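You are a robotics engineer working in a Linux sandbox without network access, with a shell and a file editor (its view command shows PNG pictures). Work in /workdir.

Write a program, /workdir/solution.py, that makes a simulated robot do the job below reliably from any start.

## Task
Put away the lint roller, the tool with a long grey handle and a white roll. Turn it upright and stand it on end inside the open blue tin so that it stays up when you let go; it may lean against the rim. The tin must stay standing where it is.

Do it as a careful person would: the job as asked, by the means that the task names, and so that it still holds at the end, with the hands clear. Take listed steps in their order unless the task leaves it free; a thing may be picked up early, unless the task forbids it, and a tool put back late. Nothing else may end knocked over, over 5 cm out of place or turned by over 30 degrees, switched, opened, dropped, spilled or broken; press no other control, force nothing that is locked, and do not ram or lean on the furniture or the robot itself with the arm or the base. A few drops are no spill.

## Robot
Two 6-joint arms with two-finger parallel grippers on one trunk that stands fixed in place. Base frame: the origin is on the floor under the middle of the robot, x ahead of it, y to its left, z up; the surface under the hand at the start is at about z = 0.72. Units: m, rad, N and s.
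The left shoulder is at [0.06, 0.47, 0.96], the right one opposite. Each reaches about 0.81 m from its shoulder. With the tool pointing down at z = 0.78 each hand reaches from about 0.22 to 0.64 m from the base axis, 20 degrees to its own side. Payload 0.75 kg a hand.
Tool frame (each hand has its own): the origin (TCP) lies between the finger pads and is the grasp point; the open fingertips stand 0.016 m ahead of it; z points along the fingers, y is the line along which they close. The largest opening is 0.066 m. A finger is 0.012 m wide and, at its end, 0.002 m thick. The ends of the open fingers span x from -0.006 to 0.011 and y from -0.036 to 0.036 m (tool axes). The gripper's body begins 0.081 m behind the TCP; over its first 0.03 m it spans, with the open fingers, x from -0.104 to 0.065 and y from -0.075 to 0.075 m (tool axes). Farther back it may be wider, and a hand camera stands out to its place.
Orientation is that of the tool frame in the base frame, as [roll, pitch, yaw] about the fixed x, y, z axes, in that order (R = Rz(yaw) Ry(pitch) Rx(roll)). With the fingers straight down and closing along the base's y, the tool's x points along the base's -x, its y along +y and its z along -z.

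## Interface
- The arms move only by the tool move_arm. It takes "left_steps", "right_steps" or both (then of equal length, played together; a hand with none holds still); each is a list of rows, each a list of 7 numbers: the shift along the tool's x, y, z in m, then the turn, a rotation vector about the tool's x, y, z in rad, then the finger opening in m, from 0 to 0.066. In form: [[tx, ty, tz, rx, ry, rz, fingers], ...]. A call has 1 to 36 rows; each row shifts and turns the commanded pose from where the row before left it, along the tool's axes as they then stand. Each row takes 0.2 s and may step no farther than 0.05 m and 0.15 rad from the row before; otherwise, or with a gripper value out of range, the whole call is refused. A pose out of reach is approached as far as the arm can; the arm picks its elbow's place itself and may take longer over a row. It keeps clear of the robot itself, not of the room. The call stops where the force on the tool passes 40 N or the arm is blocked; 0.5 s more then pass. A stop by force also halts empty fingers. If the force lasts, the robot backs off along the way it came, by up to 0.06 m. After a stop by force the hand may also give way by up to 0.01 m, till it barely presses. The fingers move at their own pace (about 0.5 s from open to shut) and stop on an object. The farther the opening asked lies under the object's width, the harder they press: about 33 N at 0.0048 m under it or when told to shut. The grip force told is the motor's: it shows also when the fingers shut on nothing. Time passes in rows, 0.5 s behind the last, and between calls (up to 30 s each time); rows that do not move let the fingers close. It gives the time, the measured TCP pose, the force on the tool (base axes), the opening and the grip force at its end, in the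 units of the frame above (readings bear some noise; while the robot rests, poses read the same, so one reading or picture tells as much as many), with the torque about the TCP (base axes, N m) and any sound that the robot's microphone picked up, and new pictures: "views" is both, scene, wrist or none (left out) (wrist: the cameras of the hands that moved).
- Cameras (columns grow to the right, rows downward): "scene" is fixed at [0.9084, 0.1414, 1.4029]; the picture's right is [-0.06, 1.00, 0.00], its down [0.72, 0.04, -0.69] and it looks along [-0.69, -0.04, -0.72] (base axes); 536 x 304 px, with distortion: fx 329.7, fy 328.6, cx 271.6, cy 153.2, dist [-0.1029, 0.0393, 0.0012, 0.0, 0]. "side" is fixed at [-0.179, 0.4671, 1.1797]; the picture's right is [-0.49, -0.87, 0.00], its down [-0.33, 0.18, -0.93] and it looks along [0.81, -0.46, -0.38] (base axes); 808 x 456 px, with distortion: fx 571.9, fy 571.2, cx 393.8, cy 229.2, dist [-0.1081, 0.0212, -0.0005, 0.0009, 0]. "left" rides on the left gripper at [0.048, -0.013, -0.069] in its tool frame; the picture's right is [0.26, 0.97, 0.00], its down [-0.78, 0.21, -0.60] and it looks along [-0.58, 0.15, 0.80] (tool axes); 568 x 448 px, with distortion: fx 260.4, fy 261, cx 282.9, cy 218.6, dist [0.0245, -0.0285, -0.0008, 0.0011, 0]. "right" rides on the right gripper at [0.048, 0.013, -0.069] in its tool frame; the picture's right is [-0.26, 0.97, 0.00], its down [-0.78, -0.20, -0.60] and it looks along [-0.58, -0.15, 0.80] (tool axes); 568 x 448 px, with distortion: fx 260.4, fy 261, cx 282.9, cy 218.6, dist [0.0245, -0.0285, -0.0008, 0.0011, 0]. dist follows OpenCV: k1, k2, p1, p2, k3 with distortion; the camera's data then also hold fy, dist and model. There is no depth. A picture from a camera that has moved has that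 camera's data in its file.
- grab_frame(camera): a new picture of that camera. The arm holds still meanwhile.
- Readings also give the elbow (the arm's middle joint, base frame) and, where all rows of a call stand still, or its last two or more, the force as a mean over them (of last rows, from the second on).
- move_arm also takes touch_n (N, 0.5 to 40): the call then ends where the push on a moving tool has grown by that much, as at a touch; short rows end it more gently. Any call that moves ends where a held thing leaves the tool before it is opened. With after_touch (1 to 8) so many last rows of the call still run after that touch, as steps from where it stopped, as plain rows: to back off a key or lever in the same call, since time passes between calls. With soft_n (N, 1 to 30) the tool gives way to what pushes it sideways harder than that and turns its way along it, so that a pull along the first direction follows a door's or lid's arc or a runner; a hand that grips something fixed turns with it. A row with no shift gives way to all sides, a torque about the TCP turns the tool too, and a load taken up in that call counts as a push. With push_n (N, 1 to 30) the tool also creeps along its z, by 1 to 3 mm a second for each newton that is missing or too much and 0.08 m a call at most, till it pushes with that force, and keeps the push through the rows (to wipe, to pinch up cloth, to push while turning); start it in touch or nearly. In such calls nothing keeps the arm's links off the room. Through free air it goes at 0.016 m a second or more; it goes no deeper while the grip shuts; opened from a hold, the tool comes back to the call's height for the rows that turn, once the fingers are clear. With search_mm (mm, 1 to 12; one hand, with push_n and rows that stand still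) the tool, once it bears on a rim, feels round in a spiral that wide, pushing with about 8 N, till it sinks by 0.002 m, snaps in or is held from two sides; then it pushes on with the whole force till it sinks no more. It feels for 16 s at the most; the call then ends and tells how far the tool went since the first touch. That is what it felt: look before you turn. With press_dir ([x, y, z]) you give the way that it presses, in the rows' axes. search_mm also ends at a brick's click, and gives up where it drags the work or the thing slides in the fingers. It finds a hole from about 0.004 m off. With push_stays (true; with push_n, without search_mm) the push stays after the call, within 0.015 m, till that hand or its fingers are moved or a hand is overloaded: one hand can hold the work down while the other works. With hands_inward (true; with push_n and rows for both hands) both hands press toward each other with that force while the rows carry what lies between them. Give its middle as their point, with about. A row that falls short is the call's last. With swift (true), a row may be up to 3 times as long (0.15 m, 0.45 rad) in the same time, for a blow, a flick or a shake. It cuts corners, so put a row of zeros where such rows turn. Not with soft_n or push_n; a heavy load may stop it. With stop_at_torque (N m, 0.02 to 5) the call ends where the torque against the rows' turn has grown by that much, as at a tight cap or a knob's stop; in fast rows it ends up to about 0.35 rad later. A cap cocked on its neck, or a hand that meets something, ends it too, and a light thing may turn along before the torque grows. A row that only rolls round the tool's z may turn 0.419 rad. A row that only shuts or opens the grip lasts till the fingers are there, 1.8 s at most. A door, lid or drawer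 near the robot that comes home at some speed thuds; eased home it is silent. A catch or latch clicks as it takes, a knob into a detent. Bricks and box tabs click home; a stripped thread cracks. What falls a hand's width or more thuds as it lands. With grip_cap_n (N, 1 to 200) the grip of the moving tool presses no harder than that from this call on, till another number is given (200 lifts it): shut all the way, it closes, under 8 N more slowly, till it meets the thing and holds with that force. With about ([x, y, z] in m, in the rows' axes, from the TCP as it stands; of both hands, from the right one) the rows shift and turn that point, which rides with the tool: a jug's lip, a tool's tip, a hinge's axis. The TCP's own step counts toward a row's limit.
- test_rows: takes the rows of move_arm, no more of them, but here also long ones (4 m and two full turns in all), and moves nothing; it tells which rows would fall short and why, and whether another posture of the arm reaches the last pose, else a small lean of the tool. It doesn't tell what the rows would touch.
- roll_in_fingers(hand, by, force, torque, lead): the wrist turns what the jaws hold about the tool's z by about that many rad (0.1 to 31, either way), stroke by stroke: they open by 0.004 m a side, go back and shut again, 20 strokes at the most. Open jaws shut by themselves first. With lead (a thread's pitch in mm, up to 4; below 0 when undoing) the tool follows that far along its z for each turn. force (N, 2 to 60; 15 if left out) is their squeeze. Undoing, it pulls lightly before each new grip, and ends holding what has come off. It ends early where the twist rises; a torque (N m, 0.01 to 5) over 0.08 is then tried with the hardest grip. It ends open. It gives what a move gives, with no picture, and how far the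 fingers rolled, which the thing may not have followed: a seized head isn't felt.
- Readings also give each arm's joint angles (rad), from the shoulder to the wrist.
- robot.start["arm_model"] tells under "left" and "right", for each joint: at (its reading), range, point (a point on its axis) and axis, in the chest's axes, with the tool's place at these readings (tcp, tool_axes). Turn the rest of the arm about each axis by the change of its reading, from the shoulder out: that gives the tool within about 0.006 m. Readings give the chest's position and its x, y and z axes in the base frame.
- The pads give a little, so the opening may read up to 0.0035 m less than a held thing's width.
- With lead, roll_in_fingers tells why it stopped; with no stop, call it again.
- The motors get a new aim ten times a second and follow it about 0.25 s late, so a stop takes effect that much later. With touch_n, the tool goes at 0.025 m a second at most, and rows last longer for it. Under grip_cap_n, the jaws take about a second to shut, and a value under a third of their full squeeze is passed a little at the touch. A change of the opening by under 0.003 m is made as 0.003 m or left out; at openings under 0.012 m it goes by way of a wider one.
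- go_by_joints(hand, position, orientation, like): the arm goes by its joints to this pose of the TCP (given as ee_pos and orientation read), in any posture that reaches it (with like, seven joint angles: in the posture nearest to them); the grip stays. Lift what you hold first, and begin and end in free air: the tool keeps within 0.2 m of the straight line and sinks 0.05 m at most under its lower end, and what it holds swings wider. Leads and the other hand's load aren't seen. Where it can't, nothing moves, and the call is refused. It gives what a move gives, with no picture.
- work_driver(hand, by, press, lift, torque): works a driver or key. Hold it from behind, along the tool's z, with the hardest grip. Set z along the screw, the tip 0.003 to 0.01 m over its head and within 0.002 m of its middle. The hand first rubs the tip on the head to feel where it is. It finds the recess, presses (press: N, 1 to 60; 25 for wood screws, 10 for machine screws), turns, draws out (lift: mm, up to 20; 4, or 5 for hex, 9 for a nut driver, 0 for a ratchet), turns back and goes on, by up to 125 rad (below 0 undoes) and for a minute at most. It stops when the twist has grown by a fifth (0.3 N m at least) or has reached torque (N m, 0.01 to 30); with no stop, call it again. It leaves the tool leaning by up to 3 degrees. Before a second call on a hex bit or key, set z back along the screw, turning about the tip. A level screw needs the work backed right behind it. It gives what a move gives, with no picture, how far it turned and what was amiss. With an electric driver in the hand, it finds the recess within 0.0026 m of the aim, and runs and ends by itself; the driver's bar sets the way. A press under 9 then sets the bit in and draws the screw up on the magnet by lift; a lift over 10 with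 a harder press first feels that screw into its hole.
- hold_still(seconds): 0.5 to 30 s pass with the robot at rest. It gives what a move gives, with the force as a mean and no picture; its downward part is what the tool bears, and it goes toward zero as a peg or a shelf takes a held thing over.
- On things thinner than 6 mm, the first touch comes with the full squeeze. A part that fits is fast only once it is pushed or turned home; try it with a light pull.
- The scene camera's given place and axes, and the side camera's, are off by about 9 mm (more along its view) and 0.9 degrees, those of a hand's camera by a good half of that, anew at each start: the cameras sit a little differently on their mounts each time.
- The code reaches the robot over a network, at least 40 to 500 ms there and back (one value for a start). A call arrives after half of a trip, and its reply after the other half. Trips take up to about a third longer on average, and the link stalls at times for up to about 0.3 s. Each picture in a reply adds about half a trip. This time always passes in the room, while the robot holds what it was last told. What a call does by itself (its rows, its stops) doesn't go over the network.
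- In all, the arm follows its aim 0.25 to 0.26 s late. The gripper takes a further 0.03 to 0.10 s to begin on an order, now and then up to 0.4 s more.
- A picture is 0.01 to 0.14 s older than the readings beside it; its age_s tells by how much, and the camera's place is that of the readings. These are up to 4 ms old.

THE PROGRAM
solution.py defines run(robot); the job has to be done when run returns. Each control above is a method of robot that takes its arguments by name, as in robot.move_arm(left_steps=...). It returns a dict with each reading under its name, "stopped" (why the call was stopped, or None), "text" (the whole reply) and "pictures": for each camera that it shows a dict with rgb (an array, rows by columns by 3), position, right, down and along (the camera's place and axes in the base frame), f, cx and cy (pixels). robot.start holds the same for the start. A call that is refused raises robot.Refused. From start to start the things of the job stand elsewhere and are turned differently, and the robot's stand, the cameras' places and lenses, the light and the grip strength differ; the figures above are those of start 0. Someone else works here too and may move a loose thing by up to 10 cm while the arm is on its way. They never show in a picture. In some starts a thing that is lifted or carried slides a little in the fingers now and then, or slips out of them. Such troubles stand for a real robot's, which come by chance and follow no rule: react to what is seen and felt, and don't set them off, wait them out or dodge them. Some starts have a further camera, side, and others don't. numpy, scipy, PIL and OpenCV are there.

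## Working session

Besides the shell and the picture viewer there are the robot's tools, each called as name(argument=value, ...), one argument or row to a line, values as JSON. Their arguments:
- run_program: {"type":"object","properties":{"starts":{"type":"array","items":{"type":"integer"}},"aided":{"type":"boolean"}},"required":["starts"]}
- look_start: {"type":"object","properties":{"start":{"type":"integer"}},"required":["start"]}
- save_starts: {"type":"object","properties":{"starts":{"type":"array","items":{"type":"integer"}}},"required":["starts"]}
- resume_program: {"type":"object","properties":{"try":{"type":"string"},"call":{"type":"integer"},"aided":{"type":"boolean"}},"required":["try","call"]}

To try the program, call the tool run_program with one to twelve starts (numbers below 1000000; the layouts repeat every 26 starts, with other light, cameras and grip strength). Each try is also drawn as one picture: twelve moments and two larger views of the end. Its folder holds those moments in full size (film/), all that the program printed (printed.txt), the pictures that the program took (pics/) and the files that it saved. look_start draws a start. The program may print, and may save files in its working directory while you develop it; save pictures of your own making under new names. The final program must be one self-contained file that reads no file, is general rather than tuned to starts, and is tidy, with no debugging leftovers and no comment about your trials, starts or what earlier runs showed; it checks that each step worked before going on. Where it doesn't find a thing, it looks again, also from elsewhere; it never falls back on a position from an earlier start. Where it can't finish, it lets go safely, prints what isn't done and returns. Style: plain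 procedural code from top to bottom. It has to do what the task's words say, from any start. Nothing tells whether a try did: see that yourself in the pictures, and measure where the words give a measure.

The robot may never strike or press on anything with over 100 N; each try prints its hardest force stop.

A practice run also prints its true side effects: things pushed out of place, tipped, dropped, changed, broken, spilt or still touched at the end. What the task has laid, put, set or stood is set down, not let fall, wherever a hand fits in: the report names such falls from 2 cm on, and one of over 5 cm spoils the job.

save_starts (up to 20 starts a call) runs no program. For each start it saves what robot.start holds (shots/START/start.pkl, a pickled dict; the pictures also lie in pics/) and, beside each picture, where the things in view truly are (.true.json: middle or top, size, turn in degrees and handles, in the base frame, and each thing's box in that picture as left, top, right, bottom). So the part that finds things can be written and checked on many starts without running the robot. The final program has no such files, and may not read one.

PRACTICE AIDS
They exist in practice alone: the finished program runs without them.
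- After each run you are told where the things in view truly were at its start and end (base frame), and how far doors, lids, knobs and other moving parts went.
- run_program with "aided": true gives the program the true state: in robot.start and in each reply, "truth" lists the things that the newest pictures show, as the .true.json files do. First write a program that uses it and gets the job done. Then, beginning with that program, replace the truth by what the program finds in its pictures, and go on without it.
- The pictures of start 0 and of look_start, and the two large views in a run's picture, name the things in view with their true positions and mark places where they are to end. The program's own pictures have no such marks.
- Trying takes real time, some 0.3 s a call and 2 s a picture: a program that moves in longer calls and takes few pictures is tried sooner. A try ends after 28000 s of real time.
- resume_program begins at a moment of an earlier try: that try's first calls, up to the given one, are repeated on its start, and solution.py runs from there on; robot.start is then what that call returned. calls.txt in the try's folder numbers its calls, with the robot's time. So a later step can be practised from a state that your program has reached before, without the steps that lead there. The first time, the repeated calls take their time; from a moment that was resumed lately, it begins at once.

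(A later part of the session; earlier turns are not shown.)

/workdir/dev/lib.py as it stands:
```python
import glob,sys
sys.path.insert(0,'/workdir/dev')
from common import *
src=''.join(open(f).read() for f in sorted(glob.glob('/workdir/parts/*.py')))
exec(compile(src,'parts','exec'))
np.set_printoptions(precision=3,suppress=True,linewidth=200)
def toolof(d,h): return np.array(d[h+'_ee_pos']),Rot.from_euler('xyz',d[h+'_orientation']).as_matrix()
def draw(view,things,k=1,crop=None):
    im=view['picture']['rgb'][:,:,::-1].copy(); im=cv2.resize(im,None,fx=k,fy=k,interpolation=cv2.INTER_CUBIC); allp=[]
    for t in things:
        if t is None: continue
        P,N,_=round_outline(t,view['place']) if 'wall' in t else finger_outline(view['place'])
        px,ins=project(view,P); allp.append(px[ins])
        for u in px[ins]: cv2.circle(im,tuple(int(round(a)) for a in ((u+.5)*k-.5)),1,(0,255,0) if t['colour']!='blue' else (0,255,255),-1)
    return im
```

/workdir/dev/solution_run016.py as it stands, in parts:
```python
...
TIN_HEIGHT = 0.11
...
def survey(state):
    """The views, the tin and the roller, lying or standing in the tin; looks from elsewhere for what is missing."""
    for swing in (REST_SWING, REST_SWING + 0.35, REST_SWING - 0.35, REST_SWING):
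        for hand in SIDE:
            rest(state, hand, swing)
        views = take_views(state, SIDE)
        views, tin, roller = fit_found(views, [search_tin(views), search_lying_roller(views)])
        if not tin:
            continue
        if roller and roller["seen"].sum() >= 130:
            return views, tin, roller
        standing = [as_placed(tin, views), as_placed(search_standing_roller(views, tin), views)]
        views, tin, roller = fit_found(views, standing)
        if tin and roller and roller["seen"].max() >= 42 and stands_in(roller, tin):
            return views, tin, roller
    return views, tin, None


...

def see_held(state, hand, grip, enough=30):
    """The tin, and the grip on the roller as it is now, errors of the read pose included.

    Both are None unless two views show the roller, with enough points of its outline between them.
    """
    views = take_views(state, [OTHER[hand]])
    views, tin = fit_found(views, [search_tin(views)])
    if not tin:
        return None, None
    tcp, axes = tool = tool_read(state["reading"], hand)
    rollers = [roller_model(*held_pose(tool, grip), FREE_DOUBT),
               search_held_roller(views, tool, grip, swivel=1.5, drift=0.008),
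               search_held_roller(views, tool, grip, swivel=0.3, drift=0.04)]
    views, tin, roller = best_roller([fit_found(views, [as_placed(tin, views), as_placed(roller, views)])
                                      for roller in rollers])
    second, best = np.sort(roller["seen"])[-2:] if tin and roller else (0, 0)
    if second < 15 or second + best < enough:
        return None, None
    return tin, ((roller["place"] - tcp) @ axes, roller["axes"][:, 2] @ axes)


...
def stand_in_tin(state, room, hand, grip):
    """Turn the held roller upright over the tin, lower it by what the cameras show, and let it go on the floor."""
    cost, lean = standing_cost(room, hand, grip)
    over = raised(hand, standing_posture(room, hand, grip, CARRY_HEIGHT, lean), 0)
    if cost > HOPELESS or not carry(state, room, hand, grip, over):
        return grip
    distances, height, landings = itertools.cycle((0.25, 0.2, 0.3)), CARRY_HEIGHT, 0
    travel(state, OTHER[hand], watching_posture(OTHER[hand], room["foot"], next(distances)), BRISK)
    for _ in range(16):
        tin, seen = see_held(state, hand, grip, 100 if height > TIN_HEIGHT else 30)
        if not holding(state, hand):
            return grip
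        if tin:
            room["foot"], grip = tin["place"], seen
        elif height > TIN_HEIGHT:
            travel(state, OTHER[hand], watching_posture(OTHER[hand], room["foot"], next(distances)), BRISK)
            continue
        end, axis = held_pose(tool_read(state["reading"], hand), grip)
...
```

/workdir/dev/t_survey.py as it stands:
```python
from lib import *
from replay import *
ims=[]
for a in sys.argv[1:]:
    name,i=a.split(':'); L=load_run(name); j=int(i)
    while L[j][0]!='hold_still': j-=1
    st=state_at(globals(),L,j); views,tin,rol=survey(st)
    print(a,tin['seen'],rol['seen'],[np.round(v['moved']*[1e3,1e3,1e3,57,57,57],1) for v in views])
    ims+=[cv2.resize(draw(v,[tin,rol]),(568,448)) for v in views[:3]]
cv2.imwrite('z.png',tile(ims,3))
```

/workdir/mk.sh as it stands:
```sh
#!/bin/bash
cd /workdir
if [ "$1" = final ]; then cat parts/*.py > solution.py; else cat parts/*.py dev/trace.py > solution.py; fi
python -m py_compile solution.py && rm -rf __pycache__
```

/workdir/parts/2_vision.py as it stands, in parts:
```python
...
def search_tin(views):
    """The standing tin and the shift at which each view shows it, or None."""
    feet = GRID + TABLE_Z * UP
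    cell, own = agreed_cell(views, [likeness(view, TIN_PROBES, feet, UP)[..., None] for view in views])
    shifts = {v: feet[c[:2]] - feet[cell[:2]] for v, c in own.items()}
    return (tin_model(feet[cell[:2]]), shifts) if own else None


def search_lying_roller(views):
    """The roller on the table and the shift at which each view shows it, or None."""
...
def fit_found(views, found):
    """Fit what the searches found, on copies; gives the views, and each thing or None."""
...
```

View /workdir/dev/z.png

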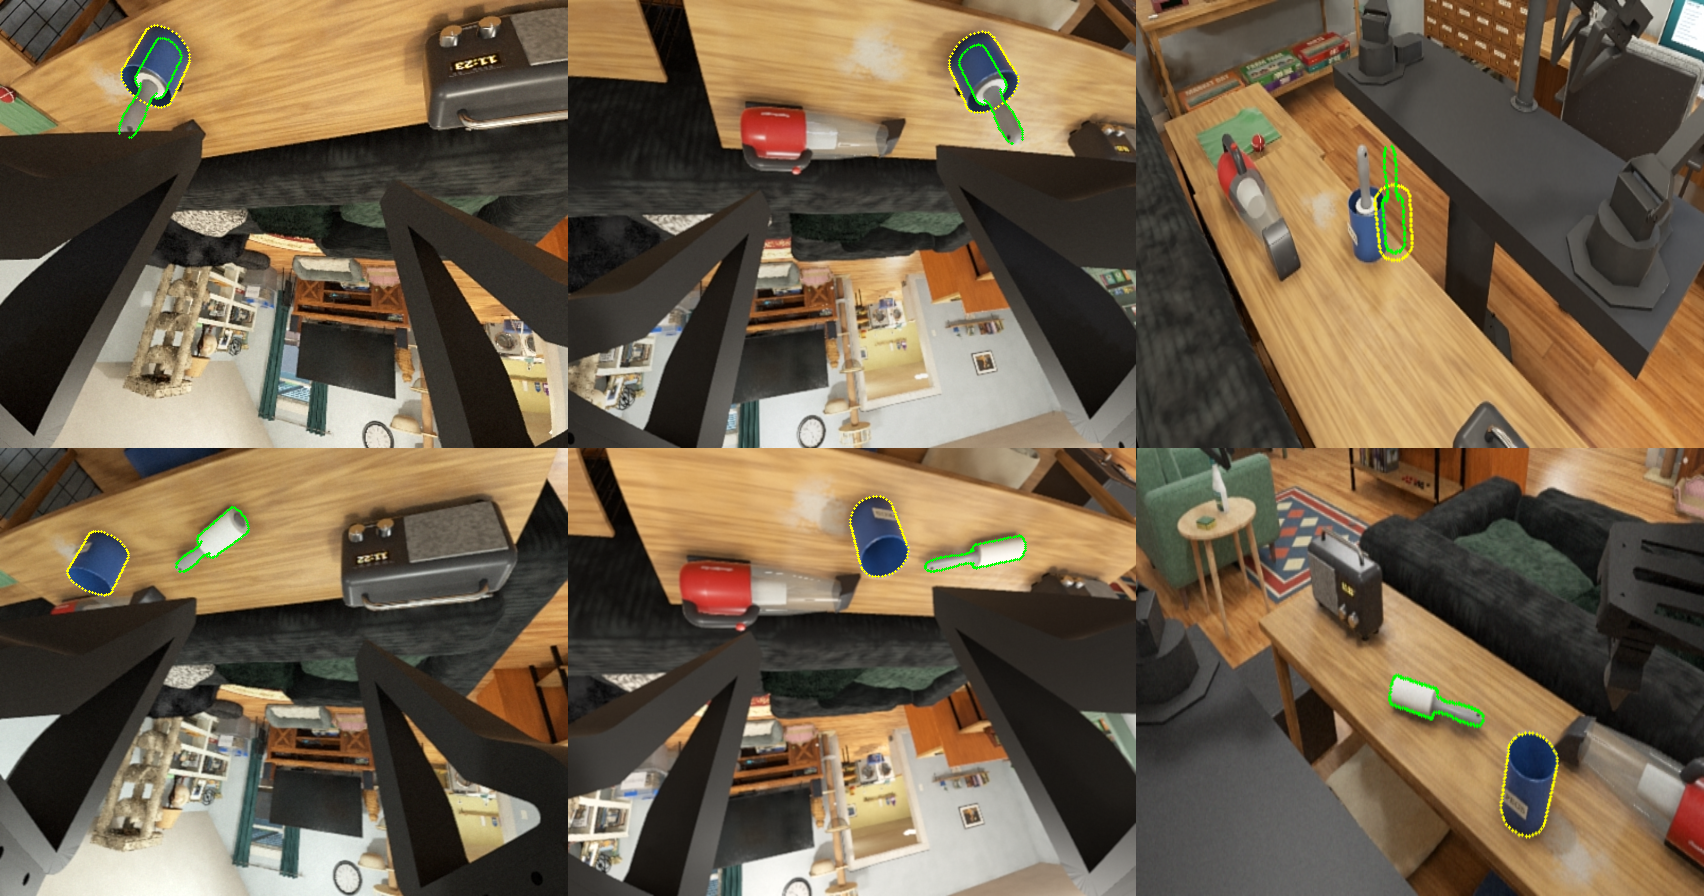

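View /workdir/dev/o.png

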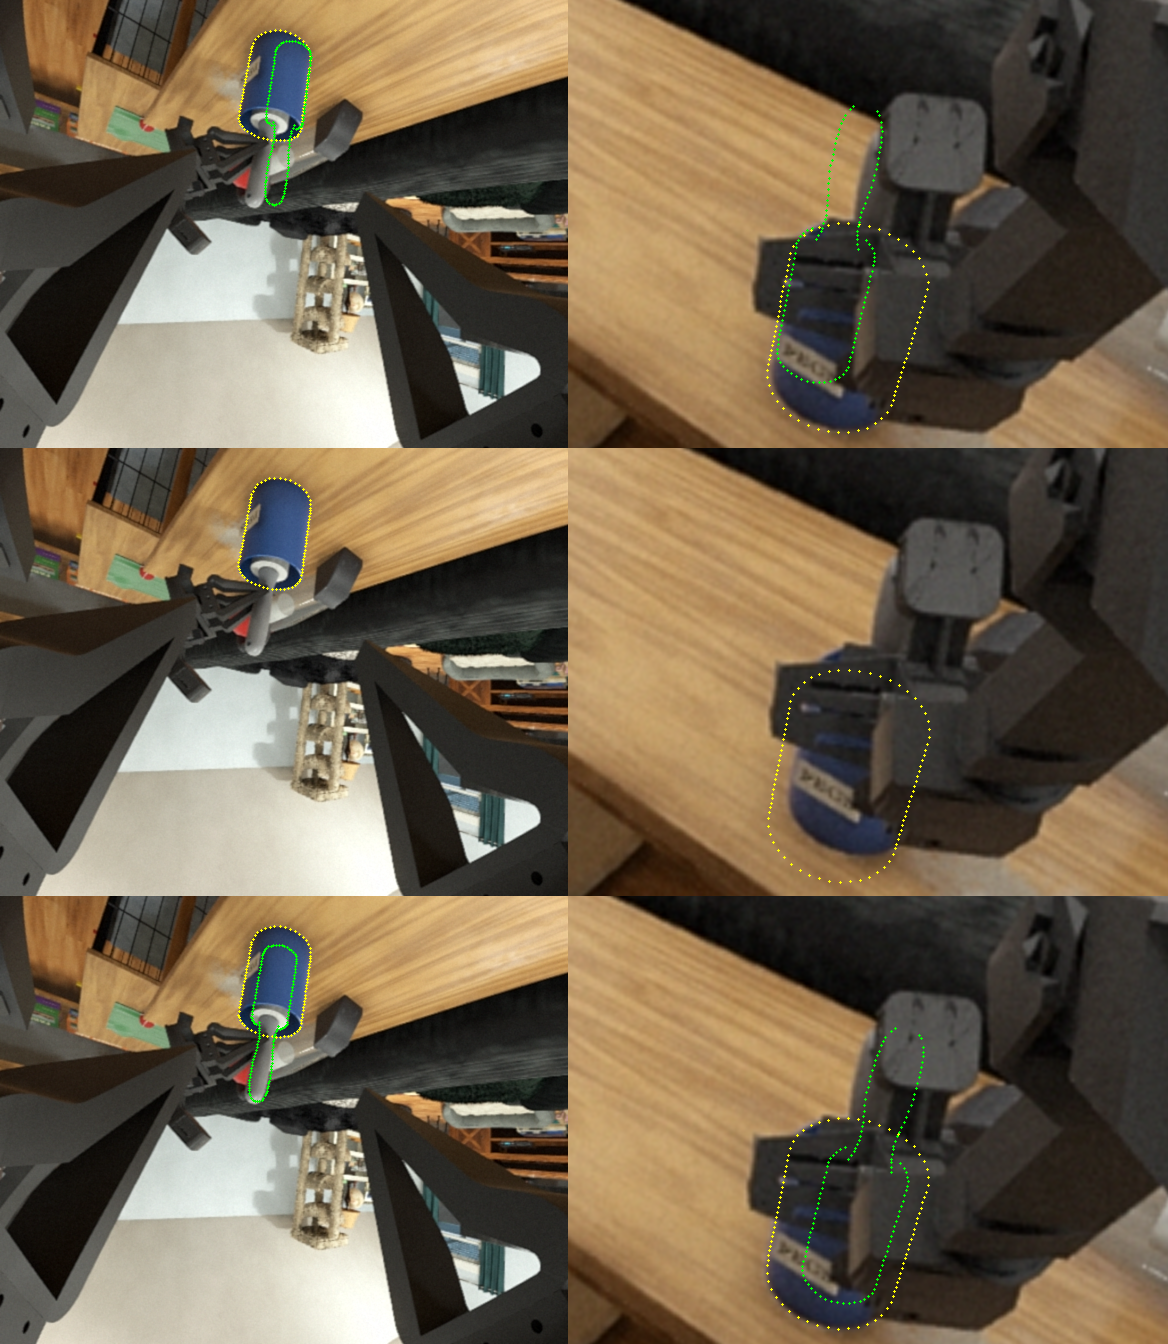

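```bash
cd /workdir && cat /tmp/after15.txt; python - <<'EOF'
import sys,glob; sys.path.insert(0,'dev'); from sub import sub
def anyfile(old,new):
    f=[f for f in glob.glob('parts/*.py') if old in open(f).read()]; assert len(f)==1,old
    sub(f[0],[(old,new)])
anyfile('''        views, tin, roller = fit_found(views, [search_tin(views), search_lying_roller(views)])
        if not tin:
            continue
        if roller and roller["seen"].sum() >= 130:
            return views, tin, roller
''','''        found_tin = search_tin(views)
        fitted, tin, roller = fit_found(views, [found_tin, search_lying_roller(views)])
        if tin and roller and roller["seen"].sum() >= 130:
            return fitted, tin, roller
        views, tin = fit_found(views, [found_tin])
        if not tin:
            continue
''')
anyfile('def see_held(state, hand, grip, enough=30):','def see_held(state, hand, grip, enough=60):')
anyfile('100 if height > TIN_HEIGHT else 30)','90 if height > TIN_HEIGHT else 60)')
EOF
cat dev/trace.py; cd dev; python t_survey.py 011_start30:69 013_start1024:72 011_start28:76;  python t_replay.py noside ../runs/013_start1024 ../runs/011_start30
```

```text
# ================= development tracing (not part of the final program)
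import pickle as _pk, time as _time
np.set_printoptions(precision=3, suppress=True, linewidth=220)
_NOSIDE = False
_LOG, _OUT = [], []
def _say(*a): _OUT.append(' '.join(str(x) for x in a))
class _Spy:
    def __init__(s, r): s.r = r; s.start = dict(r.start, pictures={c: p for c, p in r.start['pictures'].items() if c != 'side' or not _NOSIDE}); s.Refused = r.Refused; s.keep('start', {}, r.start); s.truth = {}
    def keep(s, name, kw, rep):
        d = {k: v for k, v in rep.items() if k != 'pictures'}
        d['pictures'] = {c: {k: v for k, v in p.items() if k != 'rgb'} for c, p in rep.get('pictures', {}).items()}
        _LOG.append((name, kw, d))
    def __getattr__(s, name):
        def f(**kw):
            rep = getattr(s.r, name)(**kw); s.keep(name, kw, rep)
            for t in rep.get('truth') or []: s.truth[t['name']] = t
            if rep.get('stopped'): _say('   !! STOP', rep['stopped'][:200])
            if 'out of reach' in rep['text']: _say('   !! SHORT', [l for l in rep['text'].split('\n') if 'out of reach' in l])
            return rep
        return f
_S = {}
def _wrap(name, after):
    f = globals()[name]
    def g(*a, **k):
        pre = _S.get('state') and {h: joints_read(_S['state']['reading'], h) for h in SIDE}
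        t0 = _time.process_time(); r = f(*a, **k); after(r, pre, _time.process_time() - t0, *a, **k); return r
    globals()[name] = g
def _hd(): return '#%d %.1f' % (len(_LOG) - 1, _LOG[-1][2].get('clock', 0))
def _a_travel(r, pre, dt, state, hand, target, pace):
    now = joints_read(state['reading'], hand); p = tool_read(state['reading'], hand)
    _say(_hd(), 'travel', hand[0], 'to', arm_pose(hand, target)[0], 'dp', np.round(1000 * (p[0] - arm_pose(hand, target)[0])), 'way', target - pre[hand], 'lead', np.round(1000 * (state['aim'][hand] - now)), 'F %.0f' % np.linalg.norm(state['reading'][hand + '_wrist_force']), 'st %.3f' % np.linalg.norm(wrist_from_shoulder(hand, *p)), 'gap', state['reading'][hand + '_finger_gap'], 'j5', state['reading'][hand + '_joint angles'][4])
def _tr(): 
    t = _S['state']['robot'].truth; r = t.get('lint roller'); n = t.get('pegs tin')
    return ('TRUE c', r['centre'], 'yaw', r.get('yaw'), 'tilt', r.get('tilt'), 'tin', n and n['centre']) if r else ()
def _rol(r): return ('c', r['place'] + 0.1085 * r['axes'][:, 2], 'ax', r['axes'][:, 2], 'seen', r['seen']) if r else ('None',)
def _a_survey(r, pre, dt, state): _say(_hd(), 'survey %.1fs' % dt, 'tin', r[1] and (r[1]['place'], r[1]['seen']), *_rol(r[2]), *_tr(), 'mounts', list(state['mount']))
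def _a_best(r, pre, dt, fits): _S['best'] = r; _S['all'] = [f[2]['seen'] if f[2] else None for f in fits]
def _a_lying(r, pre, dt, state, hand, roller): _say(_hd(), 'lying %.1fs' % dt, *_rol(r[0]), 'err', r[0] and np.round(r[1] * [1e3, 1e3, 1e3, 57, 57, 57], 1), 'all', _S['all'], *_tr())
def _a_held(r, pre, dt, state, hand, grip, enough=30):
    v, tin, rol = _S['best']
    _say(_hd(), 'held %.1fs' % dt, 'grip', r[1], 'end-foot', tin and rol and np.round(1000 * (rol['place'] - tin['place'])), *_rol(rol), 'tin', tin and (tin['place'], tin['seen']), 'all', _S['all'], *_tr())
def _a_plan(r, pre, dt, room, roller, failed): _say('plan %.1fs' % dt, 'cost %.1f' % r['cost'], *([r['hand'], 'shape', np.array(r['shape']) * [1, 57.3, 1], 'side %.0f' % np.degrees(r['sideways']), 'twist %.2f' % r['twist'], 'direct', r['direct'], 'failed', len(failed)] if 'hand' in r else []))
def _a_fing(r, pre, dt, state, hand, opening): _say(_hd(), 'fingers', hand, opening, state['reading'][hand + '_finger_gap'], state['reading'][hand + '_grip_force'])
def _a_cal(r, pre, dt, state, *a): _S['state'] = state
for _n, _f in dict(turn_joints=_a_travel, survey=_a_survey, best_roller=_a_best, see_lying=_a_lying, see_held=_a_held, make_plan=_a_plan, set_fingers=_a_fing, calibrate=_a_cal).items(): _wrap(_n, _f)
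_run = run
def run(robot):
    _LOG.clear(); _OUT.clear(); _S.clear()
    try: _run(_Spy(robot))
    finally:
        open('trace.txt', 'w').write('\n'.join(_OUT) + '\n'); _pk.dump(_LOG, open('log.pkl', 'wb'))
011_start30:69 [80. 79. 74. 80.] [58. 35. 69. 70.] [array([-0.5, -2.3, -0.5, -1.6, -0.6, -2.4]), array([-1. , -1.3,  1.6, -1.1,  1.3,  0.6]), array([-1.1,  0.1, -1.4,  0.2,  0.3, -0.1]), array([ 3.3,  4.5, -3.8, -0.1, -0.1,  0.1])]
013_start1024:72 [72. 71. 73. 81.] [45. 70. 66. 76.] [array([-0.8,  1.5,  0.3,  2.4,  0.9, -0.3]), array([-0.4,  0.3, -3.6,  2.2,  2.2,  0.5]), array([ 3.2, -2.4, -2. ,  0.2, -0.2, -0.3]), array([ 0.9,  2.9, -3.1,  0.1, -0.4, -0.2])]
011_start28:76 [78. 72. 81. 74.] [59. 61. 69. 60.] [array([ 2. ,  0.5, -0. , -1.8,  0.2,  4.1]), array([-0.2, -0.5, -0.5, -2.1,  0.5, -0.2]), array([ 1.6,  0.3, -3.9,  0.1, -0.9,  0.2]), array([-4. , -2.1, -5.2, -0.2,  0.7,  0.2])]
013_start1024 #62 held FAIL [64.  6.] [29. 17.]
013_start1024 {'survey': 4, 'lying': 5, 'held': 7, 'heldU': 3, 'surveyU': 2}
011_start30 {'survey': 5, 'held': 6, 'heldU': 3, 'surveyU': 2}
```

save_starts(
  starts=[500001,610233,77777,934512,123456,345671,888123,20202,731,9917,456001,271828],
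)

```text
shots/500001: start.pkl, pics/000_scene.true.json, pics/000_right.true.json, pics/000_left.true.json, pics/000_side.true.json
shots/610233: start.pkl, pics/000_scene.true.json, pics/000_right.true.json, pics/000_left.true.json, pics/000_side.true.json
shots/77777: start.pkl, pics/000_scene.true.json, pics/000_right.true.json, pics/000_left.true.json, pics/000_side.true.json
shots/934512: start.pkl, pics/000_scene.true.json, pics/000_right.true.json, pics/000_left.true.json, pics/000_side.true.json
shots/123456: start.pkl, pics/000_scene.true.json, pics/000_right.true.json, pics/000_left.true.json, pics/000_side.true.json
shots/345671: start.pkl, pics/000_scene.true.json, pics/000_right.true.json, pics/000_left.true.json, pics/000_side.true.json
shots/888123: start.pkl, pics/000_scene.true.json, pics/000_right.true.json, pics/000_left.true.json, pics/000_side.true.json
shots/20202: start.pkl, pics/000_scene.true.json, pics/000_right.true.json, pics/000_left.true.json, pics/000_side.true.json
shots/731: start.pkl, pics/000_scene.true.json, pics/000_right.true.json, pics/000_left.true.json, pics/000_side.true.json
shots/9917: start.pkl, pics/000_scene.true.json, pics/000_right.true.json, pics/000_left.true.json, pics/000_side.true.json
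shots/456001: start.pkl, pics/000_scene.true.json, pics/000_right.true.json, pics/000_left.true.json, pics/000_side.true.json
shots/271828: start.pkl, pics/000_scene.true.json, pics/000_right.true.json, pics/000_left.true.json, pics/000_side.true.json
```

```bash
cd /workdir && cat /tmp/after15.txt; sed -i 's/^_NOSIDE = False/_NOSIDE = True/' dev/trace.py && ./mk.sh && grep -n "_NOSIDE =" solution.py
```

```text
015_start1015 {'survey': 3, 'lying': 4, 'held': 5, 'heldU': 4, 'surveyU': 2}
015_start1023 {'survey': 5, 'lying': 6, 'held': 6, 'heldU': 4, 'surveyU': 2}
015_start1026 {'survey': 4, 'lying': 5, 'held': 3, 'heldU': 5, 'surveyU': 3}
015_start1031 {'survey': 1, 'lying': 2, 'held': 3, 'heldU': 4, 'surveyU': 2}
015_start1035 {'survey': 4, 'lying': 5, 'held': 6, 'heldU': 4, 'surveyU': 2}
015_start28 {'survey': 4, 'lying': 4, 'held': 6, 'heldU': 3, 'surveyU': 3}
1111:_NOSIDE = True
```

run_program(
  starts=[2002,2003,2004,2005,2006,2007,2011,2012,2014,2019,2023,2026],
  aided=true,
)

```text
start 2002: the program ran to its end; ended at 91 s after 58 calls; force stops 0; side effects: none; picture: runs/019_start2002/film.png
truly, at the start (base frame, m): lint roller middle [0.454, 0.186, 0.746], turned -178.0 degrees; radio tuning knob middle [0.466, 0.442, 0.776], turned to 0.0 degrees (shut 0.0, open 270.0); pegs tin middle [0.563, 0.044, 0.775], turned 173.0 degrees; radio volume knob middle [0.461, 0.489, 0.776], turned to 0.0 degrees (shut 0.0, open 270.0); radio middle [0.507, 0.546, 0.816], turned -84.0 degrees
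truly, at the end (base frame, m): lint roller middle [0.565, 0.046, 0.832], turned 147.0 degrees
truly, parts that move: radio tuning knob turns from 0 (shut) to 270 (open) degrees: 0 at the start, 0 to 0 on the way, 0 at the end; radio volume knob turns from 0 (shut) to 270 (open) degrees: 0 at the start, 0 to 0 on the way, 0 at the end; hand vacuum power button slides from 0 (shut) to 2 (open) mm: -0 at the start, -0 to -0 on the way, -0 at the end
The lint roller stands in the tin.

start 2003: the program ran to its end; ended at 103 s after 60 calls; force stops 0; side effects: none; picture: runs/019_start2003/film.png
truly, at the start (base frame, m): lint roller middle [0.435, 0.211, 0.746], turned -34.0 degrees; radio tuning knob middle [0.46, 0.444, 0.776], turned to 0.0 degrees (shut 0.0, open 270.0); pegs tin middle [0.573, -0.023, 0.775], turned -115.0 degrees; radio volume knob middle [0.455, 0.491, 0.776], turned to 0.0 degrees (shut 0.0, open 270.0); radio middle [0.501, 0.548, 0.816], turned -84.0 degrees; hand vacuum power button middle [0.648, -0.372, 0.872], slid to -0.0 (shut 0.0, open 0.002); hand vacuum middle [0.64, -0.292, 0.796], turned -84.0 degrees
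truly, at the end (base frame, m): lint roller middle [0.572, -0.027, 0.832], turned 134.0 degrees; radio tuning knob middle [0.46, 0.444, 0.776], turned to 0.0 degrees (shut 0.0, open 270.0)
truly, parts that move: radio tuning knob turns from 0 (shut) to 270 (open) degrees: 0 at the start, 0 to 0 on the way, 0 at the end; radio volume knob turns from 0 (shut) to 270 (open) degrees: 0 at the start, 0 to 0 on the way, 0 at the end; hand vacuum power button slides from 0 (shut) to 2 (open) mm: -0 at the start, -0 to -0 on the way, -0 at the end
The lint roller stands in the tin.

start 2004: the program ran to its end; ended at 100 s after 59 calls; force stops 0; side effects: none; picture: runs/019_start2004/film.png
truly, at the start (base frame, m): lint roller middle [0.462, 0.329, 0.746], turned -90.0 degrees; tin pegs top [0.426, -0.065, 0.724], turned 4.0 degrees; pegs tin middle [0.426, -0.065, 0.775], turned 4.0 degrees; radio tuning knob middle [0.537, 0.439, 0.776], turned to 0.0 degrees (shut 0.0, open 270.0)
truly, at the end (base frame, m): lint roller middle [0.429, -0.061, 0.832], turned 128.0 degrees; tin pegs top [0.426, -0.065, 0.724], turned 4.0 degrees
truly, parts that move: radio tuning knob turns from 0 (shut) to 270 (open) degrees: 0 at the start, 0 to 0 on the way, 0 at the end; radio volume knob turns from 0 (shut) to 270 (open) degrees: 0 at the start, 0 to 0 on the way, 0 at the end; hand vacuum power button slides from 0 (shut) to 2 (open) mm: -0 at the start, -0 to -0 on the way, -0 at the end
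The lint roller stands in the tin.

start 2005: the program ran to its end; ended at 100 s after 59 calls; force stops 0; side effects: none; picture: runs/019_start2005/film.png
truly, at the start (base frame, m): lint roller middle [0.561, 0.057, 0.746], turned 4.0 degrees; tin pegs top [0.392, -0.046, 0.724], turned 83.0 degrees; pegs tin middle [0.392, -0.046, 0.775], turned 83.0 degrees; radio tuning knob middle [0.436, 0.341, 0.776], turned to 0.0 degrees (shut 0.0, open 270.0); radio volume knob middle [0.435, 0.388, 0.776], turned to 0.0 degrees (shut 0.0, open 270.0); radio middle [0.485, 0.441, 0.816], turned -88.0 degrees; hand vacuum middle [0.623, -0.404, 0.796], turned -88.0 degrees; hand vacuum power button middle [0.626, -0.485, 0.872], slid to -0.0 (shut 0.0, open 0.002)
truly, at the end (base frame, m): lint roller middle [0.394, -0.045, 0.832], turned 99.0 degrees; tin pegs top [0.392, -0.046, 0.724], turned 83.0 degrees; radio volume knob middle [0.435, 0.388, 0.776], turned to 0.0 degrees (shut 0.0, open 270.0); radio tuning knob middle [0.436, 0.341, 0.776], turned to 0.0 degrees (shut 0.0, open 270.0); radio middle [0.485, 0.441, 0.816], turned -88.0 degrees
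truly, parts that move: radio tuning knob turns from 0 (shut) to 270 (open) degrees: 0 at the start, 0 to 0 on the way, 0 at the end; radio volume knob turns from 0 (shut) to 270 (open) degrees: 0 at the start, 0 to 0 on the way, 0 at the end; hand vacuum power button slides from 0 (shut) to 2 (open) mm: -0 at the start, -0 to -0 on the way, -0 at the end
The lint roller stands in the tin.

start 2006: the program ran to its end; ended at 93 s after 60 calls; force stops 0; side effects: none; picture: runs/019_start2006/film.png
truly, at the start (base frame, m): lint roller middle [0.524, 0.254, 0.746], turned 98.0 degrees; tin pegs top [0.4, -0.005, 0.724], turned 87.0 degrees; radio tuning knob middle [0.458, 0.488, 0.776], turned to 0.0 degrees (shut 0.0, open 270.0); pegs tin middle [0.4, -0.005, 0.775], turned 87.0 degrees; radio volume knob middle [0.455, 0.535, 0.776], turned to 0.0 degrees (shut 0.0, open 270.0); radio middle [0.504, 0.59, 0.816], turned -87.0 degrees
truly, at the end (base frame, m): lint roller middle [0.404, -0.007, 0.832], turned 112.0 degrees
truly, parts that move: radio tuning knob turns from 0 (shut) to 270 (open) degrees: 0 at the start, 0 to 0 on the way, 0 at the end; radio volume knob turns from 0 (shut) to 270 (open) degrees: 0 at the start, 0 to 0 on the way, 0 at the end; hand vacuum power button slides from 0 (shut) to 2 (open) mm: -0 at the start, -0 to -0 on the way, -0 at the end
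The lint roller stands in the tin.

start 2007: the program ran to its end; ended at 87 s after 58 calls; force stops 0; side effects: none; picture: runs/019_start2007/film.png
truly, at the start (base frame, m): lint roller middle [0.449, 0.244, 0.746], turned 34.0 degrees; tin pegs top [0.484, 0.084, 0.724], turned -76.0 degrees; radio tuning knob middle [0.46, 0.459, 0.776], turned to 0.0 degrees (shut 0.0, open 270.0); pegs tin middle [0.484, 0.084, 0.775], turned -76.0 degrees; radio middle [0.504, 0.561, 0.816], turned -86.0 degrees
truly, at the end (base frame, m): lint roller middle [0.482, 0.085, 0.832], turned 131.0 degrees; tin pegs top [0.484, 0.084, 0.724], turned -76.0 degrees
truly, parts that move: radio tuning knob turns from 0 (shut) to 270 (open) degrees: 0 at the start, 0 to 0 on the way, 0 at the end; radio volume knob turns from 0 (shut) to 270 (open) degrees: 0 at the start, 0 to 0 on the way, 0 at the end; hand vacuum power button slides from 0 (shut) to 2 (open) mm: -0 at the start, -0 to -0 on the way, -0 at the end
The lint roller stands in the tin.

start 2011: the program ran to its end; ended at 107 s after 58 calls; force stops 0; side effects: none; picture: runs/019_start2011/film.png
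truly, at the start (base frame, m): lint roller middle [0.482, 0.274, 0.746], turned 134.0 degrees; tin pegs top [0.533, -0.078, 0.724], turned 89.0 degrees; radio tuning knob middle [0.595, 0.439, 0.776], turned to 0.0 degrees (shut 0.0, open 270.0); pegs tin middle [0.533, -0.078, 0.775], turned 89.0 degrees; radio volume knob middle [0.599, 0.486, 0.776], turned to 0.0 degrees (shut 0.0, open 270.0); radio middle [0.655, 0.533, 0.816], turned -95.0 degrees
truly, at the end (base frame, m): lint roller middle [0.535, -0.082, 0.832], turned 129.0 degrees; tin pegs top [0.533, -0.078, 0.724], turned 89.0 degrees; hand vacuum power button middle [0.563, -0.441, 0.872], slid to -0.0 (shut 0.0, open 0.002)
truly, parts that move: radio tuning knob turns from 0 (shut) to 270 (open) degrees: 0 at the start, 0 to 0 on the way, 0 at the end; radio volume knob turns from 0 (shut) to 270 (open) degrees: 0 at the start, 0 to 0 on the way, 0 at the end; hand vacuum power button slides from 0 (shut) to 2 (open) mm: -0 at the start, -0 to -0 on the way, -0 at the end
The lint roller stands in the tin.

start 2012: the program ran to its end; ended at 192 s after 118 calls; force stops 0; side effects: none; picture: runs/019_start2012/film.png
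truly, at the start (base frame, m): lint roller middle [0.497, 0.074, 0.746], turned 111.0 degrees; pegs tin middle [0.465, -0.186, 0.775], turned -89.0 degrees; hand vacuum power button middle [0.626, -0.439, 0.872], slid to -0.0 (shut 0.0, open 0.002); radio tuning knob middle [0.509, 0.391, 0.776], turned to 0.0 degrees (shut 0.0, open 270.0); hand vacuum middle [0.626, -0.359, 0.796], turned -90.0 degrees; radio volume knob middle [0.508, 0.438, 0.776], turned to 0.0 degrees (shut 0.0, open 270.0)
truly, at the end (base frame, m): lint roller middle [0.465, -0.188, 0.832], turned -55.0 degrees; tin pegs top [0.465, -0.186, 0.724], turned -89.0 degrees
truly, parts that move: hand vacuum power button slides from 0 (shut) to 2 (open) mm: -0 at the start, -0 to -0 on the way, -0 at the end; radio tuning knob turns from 0 (shut) to 270 (open) degrees: 0 at the start, 0 to 0 on the way, 0 at the end; radio volume knob turns from 0 (shut) to 270 (open) degrees: 0 at the start, 0 to 0 on the way, 0 at the end
The roller is not where it was; looking for it again.
The lint roller stands in the tin.

start 2014: the program ran to its end; ended at 240 s after 114 calls; force stops 0; side effects: none; picture: runs/019_start2014/film.png
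truly, at the start (base frame, m): lint roller middle [0.581, 0.238, 0.746], turned -147.0 degrees; pegs tin middle [0.613, -0.086, 0.775], turned -80.0 degrees; hand vacuum middle [0.583, -0.365, 0.796], turned -95.0 degrees
truly, at the end (base frame, m): lint roller middle [0.616, -0.09, 0.832], turned -132.0 degrees; tin pegs top [0.613, -0.086, 0.724], turned -80.0 degrees; hand vacuum power button middle [0.576, -0.445, 0.872], slid to -0.0 (shut 0.0, open 0.002)
truly, parts that move: hand vacuum power button slides from 0 (shut) to 2 (open) mm: -0 at the start, -0 to -0 on the way, -0 at the end; radio tuning knob turns from 0 (shut) to 270 (open) degrees: 0 at the start, 0 to 0 on the way, 0 at the end; radio volume knob turns from 0 (shut) to 270 (open) degrees: 0 at the start, 0 to 0 on the way, 0 at the end
The lint roller stands in the tin.

start 2019: the program ran to its end; ended at 100 s after 60 calls; force stops 0; side effects: none; picture: runs/019_start2019/film.png
truly, at the start (base frame, m): lint roller middle [0.582, 0.365, 0.746], turned -169.0 degrees; tin pegs top [0.429, -0.018, 0.724], turned -74.0 degrees; pegs tin middle [0.429, -0.018, 0.775], turned -74.0 degrees; radio tuning knob middle [0.511, 0.478, 0.776], turned to 0.0 degrees (shut 0.0, open 270.0); radio volume knob middle [0.51, 0.525, 0.776], turned to 0.0 degrees (shut 0.0, open 270.0); radio middle [0.56, 0.578, 0.816], turned -89.0 degrees; hand vacuum power button middle [0.624, -0.35, 0.872], slid to -0.0 (shut 0.0, open 0.002); hand vacuum middle [0.623, -0.27, 0.796], turned -89.0 degrees
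truly, at the end (base frame, m): lint roller middle [0.433, -0.018, 0.832], turned 117.0 degrees; tin pegs top [0.429, -0.018, 0.724], turned -74.0 degrees
truly, parts that move: radio tuning knob turns from 0 (shut) to 270 (open) degrees: 0 at the start, 0 to 0 on the way, 0 at the end; radio volume knob turns from 0 (shut) to 270 (open) degrees: 0 at the start, 0 to 0 on the way, 0 at the end; hand vacuum power button slides from 0 (shut) to 2 (open) mm: -0 at the start, -0 to -0 on the way, -0 at the end
The lint roller stands in the tin.

start 2023: the program ran to its end; ended at 135 s after 73 calls; force stops 0; side effects: none; picture: runs/019_start2023/film.png
truly, at the start (base frame, m): lint roller middle [0.561, 0.201, 0.746], turned -22.0 degrees; pegs tin middle [0.487, -0.165, 0.775], turned -27.0 degrees; hand vacuum power button middle [0.623, -0.417, 0.872], slid to -0.0 (shut 0.0, open 0.002); radio tuning knob middle [0.595, 0.357, 0.776], turned to 0.0 degrees (shut 0.0, open 270.0)
truly, at the end (base frame, m): lint roller middle [0.49, -0.169, 0.832], turned 97.0 degrees; tin pegs top [0.487, -0.165, 0.724], turned -27.0 degrees
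truly, parts that move: hand vacuum power button slides from 0 (shut) to 2 (open) mm: -0 at the start, -0 to -0 on the way, -0 at the end; radio tuning knob turns from 0 (shut) to 270 (open) degrees: 0 at the start, 0 to 0 on the way, 0 at the end; radio volume knob turns from 0 (shut) to 270 (open) degrees: 0 at the start, 0 to 0 on the way, 0 at the end
The roller is not where it was; looking for it again.
The lint roller stands in the tin.

start 2026: the program ran to its end; ended at 220 s after 133 calls; force stops 0; side effects: none; picture: runs/019_start2026/film.png
truly, at the start (base frame, m): lint roller middle [0.529, 0.142, 0.746], turned -43.0 degrees; tin pegs top [0.45, -0.067, 0.724], turned 66.0 degrees; pegs tin middle [0.45, -0.067, 0.775], turned 66.0 degrees; radio tuning knob middle [0.589, 0.356, 0.776], turned to 0.0 degrees (shut 0.0, open 270.0); radio volume knob middle [0.59, 0.403, 0.776], turned to 0.0 degrees (shut 0.0, open 270.0); radio middle [0.641, 0.455, 0.816], turned -90.0 degrees; hand vacuum power button middle [0.633, -0.435, 0.872], slid to -0.0 (shut 0.0, open 0.002)
truly, at the end (base frame, m): lint roller middle [0.449, -0.068, 0.832], turned 118.0 degrees; tin pegs top [0.45, -0.067, 0.724], turned 66.0 degrees
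truly, parts that move: radio tuning knob turns from 0 (shut) to 270 (open) degrees: 0 at the start, 0 to 0 on the way, 0 at the end; radio volume knob turns from 0 (shut) to 270 (open) degrees: 0 at the start, 0 to 0 on the way, 0 at the end; hand vacuum power button slides from 0 (shut) to 2 (open) mm: -0 at the start, -0 to -0 on the way, -0 at the end
The roller is not where it was; looking for it again.
The roller is not where it was; looking for it again.
The roller is not where it was; looking for it again.
The lint roller stands in the tin.
```

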